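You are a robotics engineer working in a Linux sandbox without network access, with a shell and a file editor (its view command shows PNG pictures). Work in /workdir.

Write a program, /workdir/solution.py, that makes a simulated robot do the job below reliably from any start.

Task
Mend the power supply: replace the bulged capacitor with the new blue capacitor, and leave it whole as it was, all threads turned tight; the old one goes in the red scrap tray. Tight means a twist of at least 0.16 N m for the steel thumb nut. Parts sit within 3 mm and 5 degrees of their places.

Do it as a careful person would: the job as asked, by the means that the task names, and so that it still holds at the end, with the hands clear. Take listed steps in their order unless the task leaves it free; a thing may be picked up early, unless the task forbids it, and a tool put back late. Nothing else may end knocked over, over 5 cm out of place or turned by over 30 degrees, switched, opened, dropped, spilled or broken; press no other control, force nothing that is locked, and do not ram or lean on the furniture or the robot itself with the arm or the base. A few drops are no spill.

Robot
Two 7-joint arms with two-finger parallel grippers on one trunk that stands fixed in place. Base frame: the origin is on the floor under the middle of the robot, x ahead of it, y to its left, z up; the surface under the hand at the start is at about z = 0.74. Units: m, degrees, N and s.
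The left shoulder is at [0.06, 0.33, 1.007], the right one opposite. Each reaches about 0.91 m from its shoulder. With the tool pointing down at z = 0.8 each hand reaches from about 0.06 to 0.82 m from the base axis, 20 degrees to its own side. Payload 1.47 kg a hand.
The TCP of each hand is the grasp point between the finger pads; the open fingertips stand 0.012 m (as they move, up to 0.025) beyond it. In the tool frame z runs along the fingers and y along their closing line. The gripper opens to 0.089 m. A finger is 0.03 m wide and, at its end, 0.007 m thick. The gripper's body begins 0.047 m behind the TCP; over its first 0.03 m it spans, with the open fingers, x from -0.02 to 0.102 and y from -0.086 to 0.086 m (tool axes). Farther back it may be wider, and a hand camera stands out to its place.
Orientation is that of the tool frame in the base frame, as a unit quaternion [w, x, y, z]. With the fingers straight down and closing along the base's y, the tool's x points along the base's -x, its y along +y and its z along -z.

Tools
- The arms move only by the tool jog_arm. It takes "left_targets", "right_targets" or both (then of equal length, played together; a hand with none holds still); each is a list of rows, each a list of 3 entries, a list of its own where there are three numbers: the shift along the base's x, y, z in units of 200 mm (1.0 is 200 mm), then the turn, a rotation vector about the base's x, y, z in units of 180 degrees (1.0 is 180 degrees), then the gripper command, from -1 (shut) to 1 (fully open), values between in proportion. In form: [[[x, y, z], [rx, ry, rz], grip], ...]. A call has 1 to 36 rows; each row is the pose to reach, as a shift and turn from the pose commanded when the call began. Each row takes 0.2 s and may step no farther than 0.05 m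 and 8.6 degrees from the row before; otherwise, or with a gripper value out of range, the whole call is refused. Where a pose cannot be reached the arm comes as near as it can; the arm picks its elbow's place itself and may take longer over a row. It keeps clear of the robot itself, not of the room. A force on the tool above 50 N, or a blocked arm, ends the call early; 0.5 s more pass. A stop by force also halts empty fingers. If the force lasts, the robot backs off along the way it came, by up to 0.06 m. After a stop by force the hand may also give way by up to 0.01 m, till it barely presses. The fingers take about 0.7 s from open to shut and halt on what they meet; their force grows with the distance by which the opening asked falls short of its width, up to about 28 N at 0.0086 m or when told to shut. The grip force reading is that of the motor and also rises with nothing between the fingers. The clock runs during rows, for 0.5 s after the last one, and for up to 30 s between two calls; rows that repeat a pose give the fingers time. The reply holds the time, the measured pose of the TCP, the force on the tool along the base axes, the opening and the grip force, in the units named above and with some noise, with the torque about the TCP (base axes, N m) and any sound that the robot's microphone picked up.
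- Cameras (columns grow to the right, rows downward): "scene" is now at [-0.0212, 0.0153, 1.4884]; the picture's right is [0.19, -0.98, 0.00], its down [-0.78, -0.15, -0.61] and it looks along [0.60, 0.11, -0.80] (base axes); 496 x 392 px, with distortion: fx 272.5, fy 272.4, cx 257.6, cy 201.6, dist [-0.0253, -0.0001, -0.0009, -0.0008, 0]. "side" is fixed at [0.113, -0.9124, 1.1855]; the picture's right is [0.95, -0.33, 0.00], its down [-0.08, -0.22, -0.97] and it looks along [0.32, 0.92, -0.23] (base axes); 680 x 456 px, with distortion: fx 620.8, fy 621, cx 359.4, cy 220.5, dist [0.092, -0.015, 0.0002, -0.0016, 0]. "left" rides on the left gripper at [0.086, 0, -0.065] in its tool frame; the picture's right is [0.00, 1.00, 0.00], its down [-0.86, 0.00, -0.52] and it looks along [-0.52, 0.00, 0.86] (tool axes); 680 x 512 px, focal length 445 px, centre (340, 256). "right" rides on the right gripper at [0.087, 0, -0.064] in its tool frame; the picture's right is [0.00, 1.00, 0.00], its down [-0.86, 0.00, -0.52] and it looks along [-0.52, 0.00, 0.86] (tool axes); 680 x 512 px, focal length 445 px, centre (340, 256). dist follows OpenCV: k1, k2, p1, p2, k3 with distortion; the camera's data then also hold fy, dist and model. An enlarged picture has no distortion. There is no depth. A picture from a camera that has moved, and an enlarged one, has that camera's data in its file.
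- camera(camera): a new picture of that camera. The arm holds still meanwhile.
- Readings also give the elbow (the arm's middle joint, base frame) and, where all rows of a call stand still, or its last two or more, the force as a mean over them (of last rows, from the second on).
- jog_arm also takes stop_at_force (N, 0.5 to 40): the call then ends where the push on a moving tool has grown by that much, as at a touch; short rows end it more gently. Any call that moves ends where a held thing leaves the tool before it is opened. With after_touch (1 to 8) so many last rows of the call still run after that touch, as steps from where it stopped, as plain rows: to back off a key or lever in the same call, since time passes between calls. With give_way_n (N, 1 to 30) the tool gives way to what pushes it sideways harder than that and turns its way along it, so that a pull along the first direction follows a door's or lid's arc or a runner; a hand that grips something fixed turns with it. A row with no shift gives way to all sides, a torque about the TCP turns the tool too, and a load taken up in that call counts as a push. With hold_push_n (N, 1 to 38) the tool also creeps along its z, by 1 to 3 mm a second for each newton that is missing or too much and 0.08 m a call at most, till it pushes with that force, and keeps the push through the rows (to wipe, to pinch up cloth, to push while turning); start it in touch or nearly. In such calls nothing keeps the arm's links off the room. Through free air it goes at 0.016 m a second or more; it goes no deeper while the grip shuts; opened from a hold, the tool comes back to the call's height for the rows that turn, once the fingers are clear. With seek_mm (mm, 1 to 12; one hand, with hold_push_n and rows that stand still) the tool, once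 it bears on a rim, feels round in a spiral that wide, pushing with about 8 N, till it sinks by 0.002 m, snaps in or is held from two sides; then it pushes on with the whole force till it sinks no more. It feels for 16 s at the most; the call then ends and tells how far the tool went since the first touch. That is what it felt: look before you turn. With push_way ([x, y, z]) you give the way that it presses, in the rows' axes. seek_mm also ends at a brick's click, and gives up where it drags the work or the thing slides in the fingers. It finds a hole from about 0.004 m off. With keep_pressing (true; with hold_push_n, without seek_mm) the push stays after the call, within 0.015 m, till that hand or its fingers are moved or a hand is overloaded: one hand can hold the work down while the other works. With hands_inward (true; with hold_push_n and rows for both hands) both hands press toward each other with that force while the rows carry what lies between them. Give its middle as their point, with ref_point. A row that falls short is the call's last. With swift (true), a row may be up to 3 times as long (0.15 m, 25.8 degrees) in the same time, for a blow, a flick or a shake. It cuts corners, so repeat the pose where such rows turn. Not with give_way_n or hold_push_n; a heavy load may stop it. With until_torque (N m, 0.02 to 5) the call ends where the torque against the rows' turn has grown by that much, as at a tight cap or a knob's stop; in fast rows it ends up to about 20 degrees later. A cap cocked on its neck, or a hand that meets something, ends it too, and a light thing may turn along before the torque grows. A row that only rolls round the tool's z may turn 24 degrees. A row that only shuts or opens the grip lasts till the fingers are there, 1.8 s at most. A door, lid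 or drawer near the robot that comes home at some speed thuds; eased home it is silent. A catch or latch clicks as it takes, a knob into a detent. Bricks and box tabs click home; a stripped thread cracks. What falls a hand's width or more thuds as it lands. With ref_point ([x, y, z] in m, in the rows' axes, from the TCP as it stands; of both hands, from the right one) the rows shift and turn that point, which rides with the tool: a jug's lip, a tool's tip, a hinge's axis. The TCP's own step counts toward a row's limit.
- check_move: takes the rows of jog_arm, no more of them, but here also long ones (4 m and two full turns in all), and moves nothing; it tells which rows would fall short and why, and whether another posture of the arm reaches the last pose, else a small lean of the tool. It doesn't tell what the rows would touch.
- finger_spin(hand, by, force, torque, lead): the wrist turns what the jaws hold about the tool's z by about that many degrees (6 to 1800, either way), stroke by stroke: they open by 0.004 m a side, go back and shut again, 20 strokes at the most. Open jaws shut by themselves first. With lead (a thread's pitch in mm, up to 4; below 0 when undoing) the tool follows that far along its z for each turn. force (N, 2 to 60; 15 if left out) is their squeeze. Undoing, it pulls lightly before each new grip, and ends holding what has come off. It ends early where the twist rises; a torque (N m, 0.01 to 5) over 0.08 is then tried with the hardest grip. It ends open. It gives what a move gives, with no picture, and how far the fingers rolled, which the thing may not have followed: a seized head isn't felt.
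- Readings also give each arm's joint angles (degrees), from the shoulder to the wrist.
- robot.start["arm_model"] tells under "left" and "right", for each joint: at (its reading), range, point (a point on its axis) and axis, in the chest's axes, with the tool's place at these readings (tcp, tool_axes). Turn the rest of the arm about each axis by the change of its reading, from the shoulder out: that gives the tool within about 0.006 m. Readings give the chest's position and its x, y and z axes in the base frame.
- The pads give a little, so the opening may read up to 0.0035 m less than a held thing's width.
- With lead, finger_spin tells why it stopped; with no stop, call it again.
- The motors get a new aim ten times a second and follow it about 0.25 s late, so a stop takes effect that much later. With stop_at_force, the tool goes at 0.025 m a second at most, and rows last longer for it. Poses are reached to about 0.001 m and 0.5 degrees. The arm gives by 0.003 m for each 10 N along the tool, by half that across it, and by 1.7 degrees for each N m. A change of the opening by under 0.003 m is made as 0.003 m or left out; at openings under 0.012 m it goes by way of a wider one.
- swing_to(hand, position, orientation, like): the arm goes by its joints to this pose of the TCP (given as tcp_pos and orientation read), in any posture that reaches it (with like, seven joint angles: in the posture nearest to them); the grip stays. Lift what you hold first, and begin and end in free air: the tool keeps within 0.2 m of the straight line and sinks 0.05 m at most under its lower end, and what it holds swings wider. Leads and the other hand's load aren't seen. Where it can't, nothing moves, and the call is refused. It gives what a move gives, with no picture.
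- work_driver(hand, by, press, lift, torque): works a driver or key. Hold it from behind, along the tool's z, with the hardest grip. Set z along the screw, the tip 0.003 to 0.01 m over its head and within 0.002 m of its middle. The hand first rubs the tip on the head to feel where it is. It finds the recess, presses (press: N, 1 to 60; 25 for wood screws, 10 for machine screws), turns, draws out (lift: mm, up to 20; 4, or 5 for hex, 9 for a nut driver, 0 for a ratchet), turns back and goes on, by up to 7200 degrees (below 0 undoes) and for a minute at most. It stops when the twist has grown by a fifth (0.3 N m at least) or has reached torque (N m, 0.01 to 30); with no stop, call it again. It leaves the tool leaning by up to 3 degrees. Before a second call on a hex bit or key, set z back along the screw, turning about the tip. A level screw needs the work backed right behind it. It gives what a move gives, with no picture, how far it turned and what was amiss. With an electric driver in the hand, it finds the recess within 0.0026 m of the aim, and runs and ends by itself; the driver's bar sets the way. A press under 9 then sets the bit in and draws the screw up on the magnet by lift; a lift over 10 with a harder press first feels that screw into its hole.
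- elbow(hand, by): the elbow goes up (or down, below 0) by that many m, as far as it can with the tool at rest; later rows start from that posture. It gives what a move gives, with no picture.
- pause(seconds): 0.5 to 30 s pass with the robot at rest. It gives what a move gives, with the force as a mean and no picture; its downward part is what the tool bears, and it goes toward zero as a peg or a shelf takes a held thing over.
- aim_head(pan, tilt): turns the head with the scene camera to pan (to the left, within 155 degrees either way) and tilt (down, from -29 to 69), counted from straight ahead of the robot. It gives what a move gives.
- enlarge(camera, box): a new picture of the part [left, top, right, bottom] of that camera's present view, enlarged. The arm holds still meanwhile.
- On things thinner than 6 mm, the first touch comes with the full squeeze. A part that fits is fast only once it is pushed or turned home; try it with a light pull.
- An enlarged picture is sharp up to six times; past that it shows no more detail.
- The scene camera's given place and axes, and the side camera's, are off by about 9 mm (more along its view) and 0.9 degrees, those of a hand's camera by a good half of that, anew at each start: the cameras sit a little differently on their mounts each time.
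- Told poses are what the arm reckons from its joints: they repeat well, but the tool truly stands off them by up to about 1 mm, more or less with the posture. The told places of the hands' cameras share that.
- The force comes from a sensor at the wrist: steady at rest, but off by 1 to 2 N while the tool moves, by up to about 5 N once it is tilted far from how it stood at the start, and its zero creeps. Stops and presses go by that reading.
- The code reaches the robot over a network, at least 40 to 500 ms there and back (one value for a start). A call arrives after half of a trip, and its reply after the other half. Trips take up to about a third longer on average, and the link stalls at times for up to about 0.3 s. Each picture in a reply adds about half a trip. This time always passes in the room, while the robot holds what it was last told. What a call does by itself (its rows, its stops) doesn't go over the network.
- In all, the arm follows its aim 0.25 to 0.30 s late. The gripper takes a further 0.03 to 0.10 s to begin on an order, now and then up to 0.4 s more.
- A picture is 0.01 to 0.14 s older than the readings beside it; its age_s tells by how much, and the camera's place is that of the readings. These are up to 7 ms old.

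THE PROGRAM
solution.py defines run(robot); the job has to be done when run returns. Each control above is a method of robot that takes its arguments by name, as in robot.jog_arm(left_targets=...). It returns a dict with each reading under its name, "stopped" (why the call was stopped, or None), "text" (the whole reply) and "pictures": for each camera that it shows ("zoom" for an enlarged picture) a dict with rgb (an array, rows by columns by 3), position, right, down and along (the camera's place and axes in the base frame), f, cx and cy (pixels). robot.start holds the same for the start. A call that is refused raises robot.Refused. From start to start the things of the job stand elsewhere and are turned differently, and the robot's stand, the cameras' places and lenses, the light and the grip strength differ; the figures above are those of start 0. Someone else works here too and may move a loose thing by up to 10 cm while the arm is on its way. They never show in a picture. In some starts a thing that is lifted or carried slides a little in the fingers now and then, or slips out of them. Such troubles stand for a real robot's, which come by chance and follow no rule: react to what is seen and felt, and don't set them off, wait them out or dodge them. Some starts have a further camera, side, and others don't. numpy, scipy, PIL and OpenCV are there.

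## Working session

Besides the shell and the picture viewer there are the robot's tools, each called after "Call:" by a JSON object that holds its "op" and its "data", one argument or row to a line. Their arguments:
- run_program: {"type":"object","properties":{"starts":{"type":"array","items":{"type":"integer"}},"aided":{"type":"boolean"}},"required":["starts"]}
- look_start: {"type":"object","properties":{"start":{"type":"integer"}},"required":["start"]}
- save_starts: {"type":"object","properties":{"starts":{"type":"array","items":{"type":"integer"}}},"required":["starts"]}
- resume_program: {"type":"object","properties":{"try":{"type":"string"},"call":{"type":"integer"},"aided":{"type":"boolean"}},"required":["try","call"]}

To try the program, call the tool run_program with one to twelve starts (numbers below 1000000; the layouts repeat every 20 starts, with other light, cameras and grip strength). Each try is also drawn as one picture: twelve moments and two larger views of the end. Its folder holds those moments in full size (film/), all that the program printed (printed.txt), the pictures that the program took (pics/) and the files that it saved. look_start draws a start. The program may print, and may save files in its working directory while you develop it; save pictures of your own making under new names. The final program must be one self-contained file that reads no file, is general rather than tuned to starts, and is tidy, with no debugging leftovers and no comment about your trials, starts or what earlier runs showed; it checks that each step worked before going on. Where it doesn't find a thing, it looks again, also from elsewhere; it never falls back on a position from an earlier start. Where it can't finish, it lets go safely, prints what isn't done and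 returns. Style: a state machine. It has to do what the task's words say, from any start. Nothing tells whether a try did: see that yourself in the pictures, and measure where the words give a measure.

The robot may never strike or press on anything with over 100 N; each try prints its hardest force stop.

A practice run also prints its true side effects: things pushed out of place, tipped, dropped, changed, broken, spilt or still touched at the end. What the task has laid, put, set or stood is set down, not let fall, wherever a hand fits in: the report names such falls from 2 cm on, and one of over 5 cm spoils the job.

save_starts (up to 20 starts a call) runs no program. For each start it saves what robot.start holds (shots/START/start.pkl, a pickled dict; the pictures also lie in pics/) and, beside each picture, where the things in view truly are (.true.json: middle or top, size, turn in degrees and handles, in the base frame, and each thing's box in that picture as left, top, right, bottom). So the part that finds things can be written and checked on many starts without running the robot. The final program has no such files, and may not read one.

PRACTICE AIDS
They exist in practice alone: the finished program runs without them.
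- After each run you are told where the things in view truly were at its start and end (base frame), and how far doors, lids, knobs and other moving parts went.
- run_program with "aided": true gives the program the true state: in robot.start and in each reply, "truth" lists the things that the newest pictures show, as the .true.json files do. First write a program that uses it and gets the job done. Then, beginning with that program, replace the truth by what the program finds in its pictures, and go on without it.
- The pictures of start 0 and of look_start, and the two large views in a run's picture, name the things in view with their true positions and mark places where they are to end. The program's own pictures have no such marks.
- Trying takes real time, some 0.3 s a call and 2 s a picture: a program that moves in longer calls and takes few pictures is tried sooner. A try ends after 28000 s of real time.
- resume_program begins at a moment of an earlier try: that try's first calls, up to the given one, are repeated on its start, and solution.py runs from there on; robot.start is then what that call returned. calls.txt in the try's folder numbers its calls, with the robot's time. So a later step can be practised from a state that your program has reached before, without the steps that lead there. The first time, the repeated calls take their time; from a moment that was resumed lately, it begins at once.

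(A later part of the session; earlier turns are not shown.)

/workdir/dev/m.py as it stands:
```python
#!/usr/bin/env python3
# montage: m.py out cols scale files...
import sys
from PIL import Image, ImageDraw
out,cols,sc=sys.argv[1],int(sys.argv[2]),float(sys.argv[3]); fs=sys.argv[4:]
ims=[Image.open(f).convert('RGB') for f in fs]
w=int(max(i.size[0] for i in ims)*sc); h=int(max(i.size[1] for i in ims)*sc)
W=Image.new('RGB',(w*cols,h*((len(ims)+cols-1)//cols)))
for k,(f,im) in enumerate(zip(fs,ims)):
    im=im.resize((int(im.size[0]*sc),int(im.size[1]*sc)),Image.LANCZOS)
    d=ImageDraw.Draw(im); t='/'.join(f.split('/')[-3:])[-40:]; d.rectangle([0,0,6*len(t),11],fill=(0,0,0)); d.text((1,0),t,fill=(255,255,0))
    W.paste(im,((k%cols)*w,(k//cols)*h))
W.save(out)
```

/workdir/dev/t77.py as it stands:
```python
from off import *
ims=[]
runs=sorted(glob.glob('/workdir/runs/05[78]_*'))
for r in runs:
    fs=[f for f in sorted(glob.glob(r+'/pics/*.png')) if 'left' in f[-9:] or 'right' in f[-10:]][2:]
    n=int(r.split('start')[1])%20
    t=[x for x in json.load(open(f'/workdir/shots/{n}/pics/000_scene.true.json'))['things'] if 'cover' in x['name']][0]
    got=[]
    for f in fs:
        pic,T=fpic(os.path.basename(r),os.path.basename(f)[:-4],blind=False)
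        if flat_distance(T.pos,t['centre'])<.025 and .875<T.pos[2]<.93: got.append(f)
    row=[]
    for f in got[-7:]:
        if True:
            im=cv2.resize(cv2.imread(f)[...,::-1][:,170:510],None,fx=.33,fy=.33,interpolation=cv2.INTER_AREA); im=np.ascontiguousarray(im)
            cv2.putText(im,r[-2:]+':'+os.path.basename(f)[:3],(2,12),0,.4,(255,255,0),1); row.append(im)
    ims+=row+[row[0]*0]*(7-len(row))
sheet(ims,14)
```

Call:
{"op": "run_program", "data": {
  "starts": [65,66,69,73,74]
}}

```text
start 65: the program ran to its end; ended at 1079 s after 415 calls; force stops 0; side effects: none; picture: runs/059_start65/film.png
truly, at the start (base frame, m): green capacitor cover middle [0.595, 0.065, 0.821], turned -90.0 degrees; blue capacitor middle [0.483, 0.077, 0.753], turned 73.0 degrees; steel thumb nut middle [0.595, 0.147, 0.858], turned -90.0 degrees; steel thumb nut middle [0.595, -0.017, 0.858], turned -90.0 degrees; red scrap tray top [0.414, 0.197, 0.744], turned -96.0 degrees; red scrap tray middle [0.414, 0.197, 0.754], turned -96.0 degrees; small plywood block middle [0.6, -0.14, 0.749], turned -90.0 degrees; power supply chassis middle [0.64, 0.065, 0.8], turned -90.0 degrees
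truly, at the end (base frame, m): green capacitor cover middle [0.595, 0.064, 0.821], turned -90.0 degrees; blue capacitor middle [0.595, 0.065, 0.81], turned -90.0 degrees; steel thumb nut middle [0.595, 0.147, 0.858], turned 94.0 degrees; steel thumb nut middle [0.595, -0.017, 0.858], turned 29.0 degrees; bulged capacitor middle [0.416, 0.196, 0.771], turned -80.0 degrees; red scrap tray top [0.414, 0.197, 0.744], turned -96.0 degrees; red scrap tray middle [0.414, 0.197, 0.754], turned -96.0 degrees
park: the load left the left hand
park: the load left the left hand
park: the right arm fell short of its goal
park: the right arm fell short of its goal
fetch: the load left the left hand
The supply is mended: left thumb nut 0.22 N m, right thumb nut 0.25 N m

start 66: the program ran to its end; ended at 744 s after 301 calls; force stops 0; side effects: none; picture: runs/059_start66/film.png
truly, at the start (base frame, m): green capacitor cover middle [0.545, 0.115, 0.821], turned -90.0 degrees; blue capacitor middle [0.445, -0.04, 0.753], turned 13.0 degrees; steel thumb nut middle [0.545, 0.197, 0.858], turned -90.0 degrees; steel thumb nut middle [0.545, 0.033, 0.858], turned -90.0 degrees; red scrap tray top [0.335, 0.153, 0.744], turned -107.0 degrees; small plywood block middle [0.55, -0.09, 0.749], turned -90.0 degrees; red scrap tray middle [0.335, 0.153, 0.754], turned -107.0 degrees; power supply chassis middle [0.59, 0.115, 0.8], turned -90.0 degrees
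truly, at the end (base frame, m): green capacitor cover middle [0.544, 0.115, 0.821], turned -90.0 degrees; blue capacitor middle [0.544, 0.115, 0.81], turned -90.0 degrees; steel thumb nut middle [0.544, 0.197, 0.858], turned 76.0 degrees; steel thumb nut middle [0.544, 0.033, 0.858], turned -127.0 degrees; bulged capacitor middle [0.335, 0.152, 0.771], turned -99.0 degrees; red scrap tray top [0.334, 0.153, 0.744], turned -106.0 degrees; red scrap tray middle [0.334, 0.153, 0.754], turned -106.0 degrees
The supply is mended: left thumb nut 0.22 N m, right thumb nut 0.24 N m

start 69: the program ran to its end; ended at 913 s after 384 calls; force stops 0; side effects: none; picture: runs/059_start69/film.png
truly, at the start (base frame, m): green capacitor cover middle [0.545, -0.035, 0.821], turned -90.0 degrees; blue capacitor middle [0.475, -0.081, 0.753], turned -73.0 degrees; steel thumb nut middle [0.545, 0.047, 0.858], turned -90.0 degrees; steel thumb nut middle [0.545, -0.117, 0.858], turned -90.0 degrees; red scrap tray top [0.384, -0.031, 0.744], turned -87.0 degrees; red scrap tray middle [0.384, -0.031, 0.754], turned -87.0 degrees; power supply chassis middle [0.59, -0.035, 0.8], turned -90.0 degrees
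truly, at the end (base frame, m): green capacitor cover middle [0.545, -0.035, 0.821], turned -90.0 degrees; blue capacitor middle [0.545, -0.035, 0.81], turned -90.0 degrees; steel thumb nut middle [0.545, 0.047, 0.858], turned 152.0 degrees; steel thumb nut middle [0.545, -0.117, 0.858], turned 87.0 degrees; bulged capacitor middle [0.384, -0.03, 0.771], turned -80.0 degrees; red scrap tray top [0.384, -0.031, 0.744], turned -87.0 degrees; small plywood block middle [0.55, -0.24, 0.749], turned -90.0 degrees
fetch: the fingers did not get down round the clamp bar
put_on: the load left the right hand
The supply is mended: left thumb nut 0.22 N m, right thumb nut 0.25 N m

start 73: the program ran to its end; ended at 812 s after 349 calls; force stops 0; side effects: none; picture: runs/059_start73/film.png
truly, at the start (base frame, m): green capacitor cover middle [0.495, 0.065, 0.821], turned -90.0 degrees; blue capacitor middle [0.39, 0.005, 0.753], turned -131.0 degrees; steel thumb nut middle [0.495, 0.147, 0.858], turned -90.0 degrees; steel thumb nut middle [0.495, -0.017, 0.858], turned -90.0 degrees; red scrap tray top [0.342, 0.189, 0.744], turned -100.0 degrees; small plywood block middle [0.5, -0.14, 0.749], turned -90.0 degrees; power supply chassis middle [0.54, 0.065, 0.8], turned -90.0 degrees; red scrap tray middle [0.342, 0.189, 0.754], turned -100.0 degrees
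truly, at the end (base frame, m): green capacitor cover middle [0.496, 0.066, 0.821], turned -90.0 degrees; blue capacitor middle [0.495, 0.065, 0.81], turned -90.0 degrees; steel thumb nut middle [0.495, 0.147, 0.858], turned 7.0 degrees; steel thumb nut middle [0.495, -0.017, 0.858], turned 168.0 degrees; bulged capacitor middle [0.343, 0.185, 0.771], turned -90.0 degrees; red scrap tray top [0.342, 0.189, 0.744], turned -100.0 degrees; red scrap tray middle [0.342, 0.189, 0.754], turned -100.0 degrees
fetch: the left jaws stand at 0 mm, not at 24
The supply is mended: left thumb nut 0.26 N m, right thumb nut 0.28 N m

start 74: the program ran to its end; ended at 789 s after 316 calls; force stops 0; side effects: none; picture: runs/059_start74/film.png
truly, at the start (base frame, m): green capacitor cover middle [0.545, 0.165, 0.821], turned -90.0 degrees; blue capacitor middle [0.446, 0.084, 0.753], turned 90.0 degrees; steel thumb nut middle [0.545, 0.247, 0.858], turned -90.0 degrees; steel thumb nut middle [0.545, 0.083, 0.858], turned -90.0 degrees; red scrap tray top [0.338, 0.256, 0.744], turned -109.0 degrees; small plywood block middle [0.55, -0.04, 0.749], turned -90.0 degrees; power supply chassis middle [0.59, 0.165, 0.8], turned -90.0 degrees; power supply leaflet middle [0.825, 0.03, 0.873], turned -90.0 degrees; red scrap tray middle [0.338, 0.256, 0.754], turned -109.0 degrees
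truly, at the end (base frame, m): green capacitor cover middle [0.545, 0.165, 0.821], turned -90.0 degrees; blue capacitor middle [0.545, 0.165, 0.81], turned -90.0 degrees; steel thumb nut middle [0.545, 0.247, 0.858], turned 54.0 degrees; steel thumb nut middle [0.545, 0.083, 0.858], turned 93.0 degrees; bulged capacitor middle [0.339, 0.256, 0.771], turned -90.0 degrees; red scrap tray top [0.338, 0.256, 0.744], turned -109.0 degrees; red scrap tray middle [0.338, 0.256, 0.754], turned -109.0 degrees
The supply is mended: left thumb nut 0.26 N m, right thumb nut 0.26 N m
```

```bash
cd /workdir; cmp solution.py runs/059_start65/solution.py && echo same; cd dev; sed -i "s#05\[78\]_\*#059_*#; s/got\[-7:\]/got[-8:]/; s/(7-len(row))/(8-len(row))/; s/sheet(ims,14)/sheet(ims,8,'\/workdir\/dev\/v2.png')/; s/<T.pos\[2\]<.93/<T.pos[2]<.94/" t77.py; python3 t77.py; cd ..; P=runs/059_start65/pics; python3 dev/m.py dev/v.png 8 0.3 $(ls $P/*_left.png $P/*_right.png | sort | tail -n +15 | head -56); grep -c "left the" runs/05[789]_*/printed.txt | tr '\n' ' '; cat runs/05[789]_*/printed.txt | grep -v mended | sed 's/^[a-z_]*: //; s/left hand\|right hand/hand/; s/left jaws\|right jaws/jaws/; s/, not.*//' | sort | uniq -c
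```

```text
same
runs/057_start55/printed.txt:1 runs/057_start56/printed.txt:0 runs/057_start57/printed.txt:0 runs/057_start58/printed.txt:0 runs/057_start62/printed.txt:1 runs/058_start59/printed.txt:2 runs/058_start60/printed.txt:0 runs/058_start61/printed.txt:0 runs/058_start63/printed.txt:0 runs/058_start72/printed.txt:0 runs/059_start65/printed.txt:3 runs/059_start66/printed.txt:0 runs/059_start69/printed.txt:1 runs/059_start73/printed.txt:0 runs/059_start74/printed.txt:0       1 the fingers did not get down round the clamp bar
      3 the jaws stand at 0 mm
      8 the load left the hand
      2 the right arm fell short of its goal
```

View /workdir/dev/v.png

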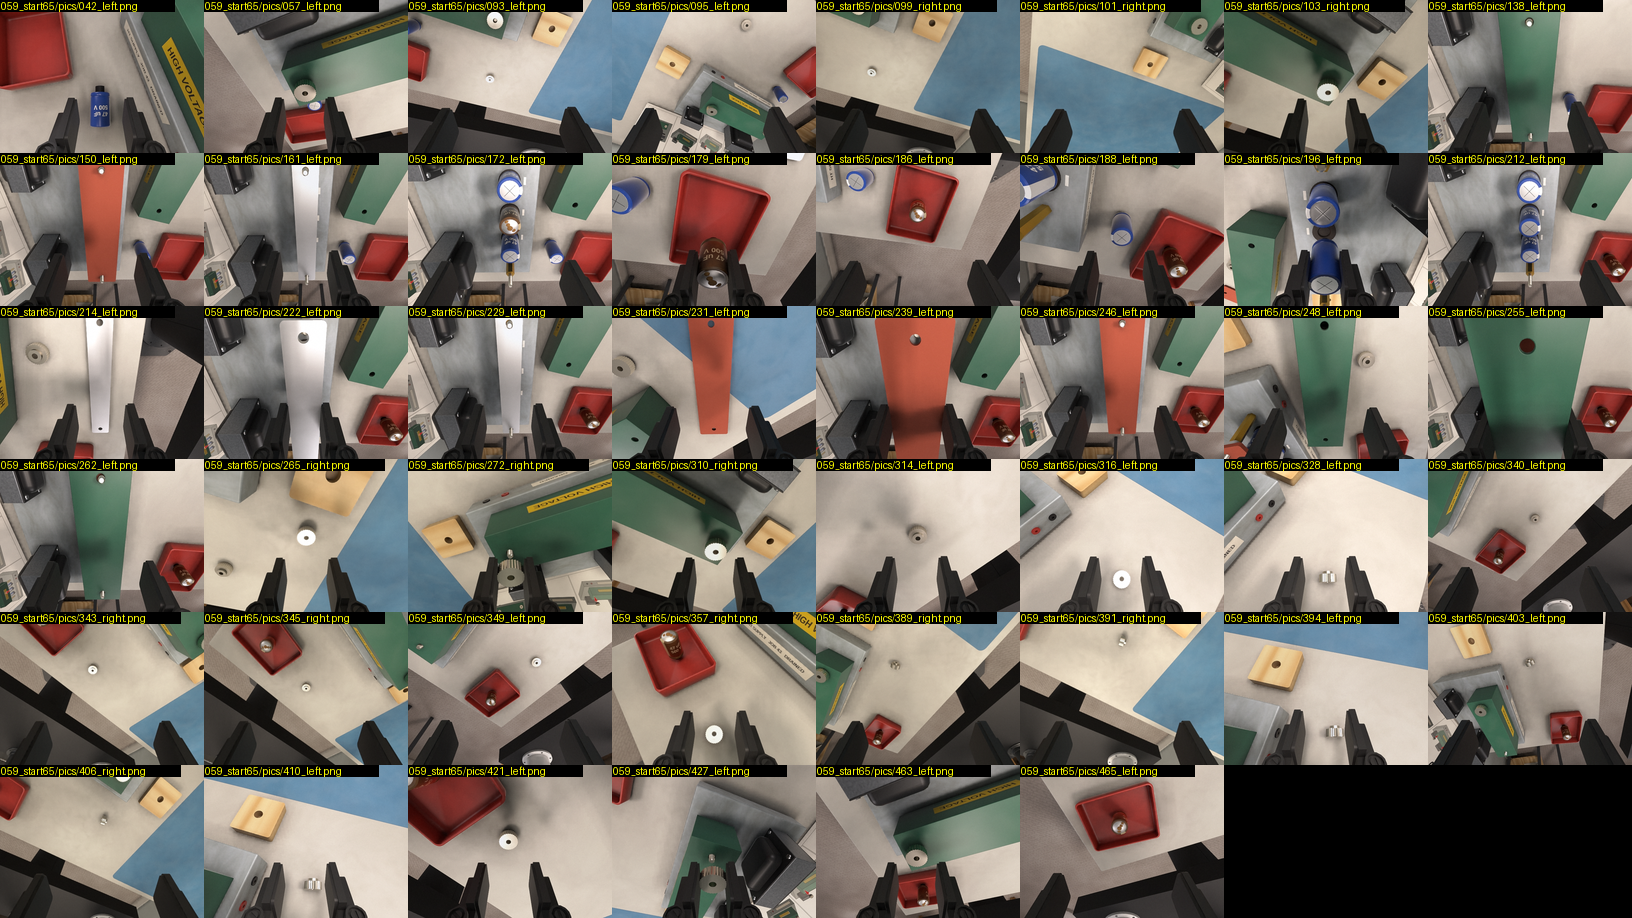

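View /workdir/dev/v2.png

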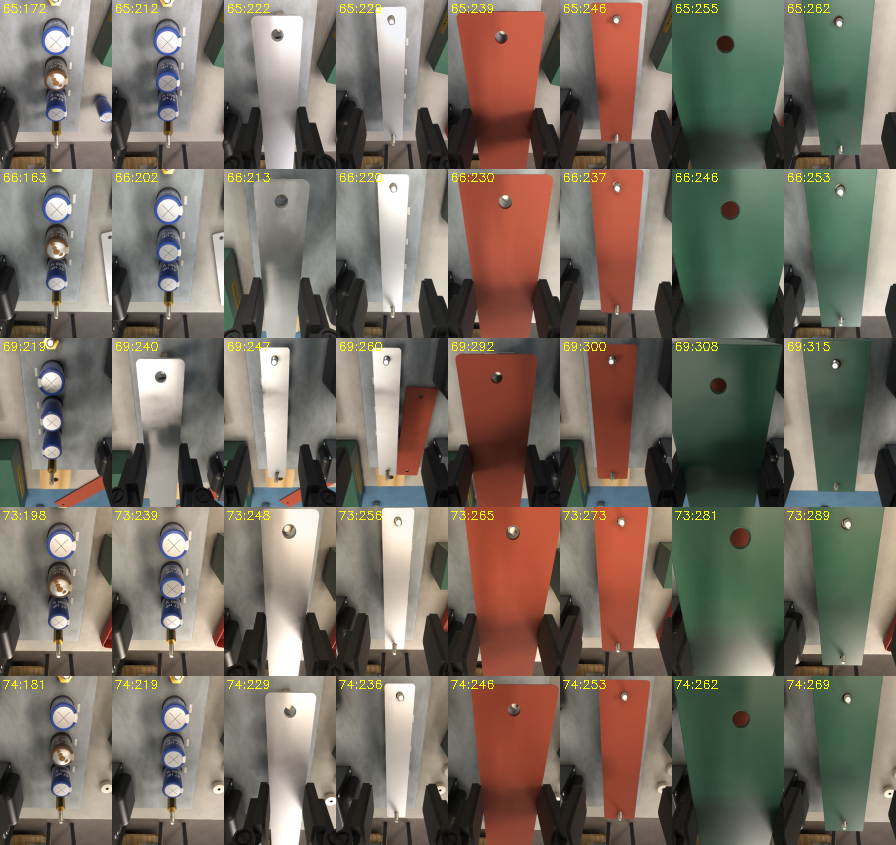

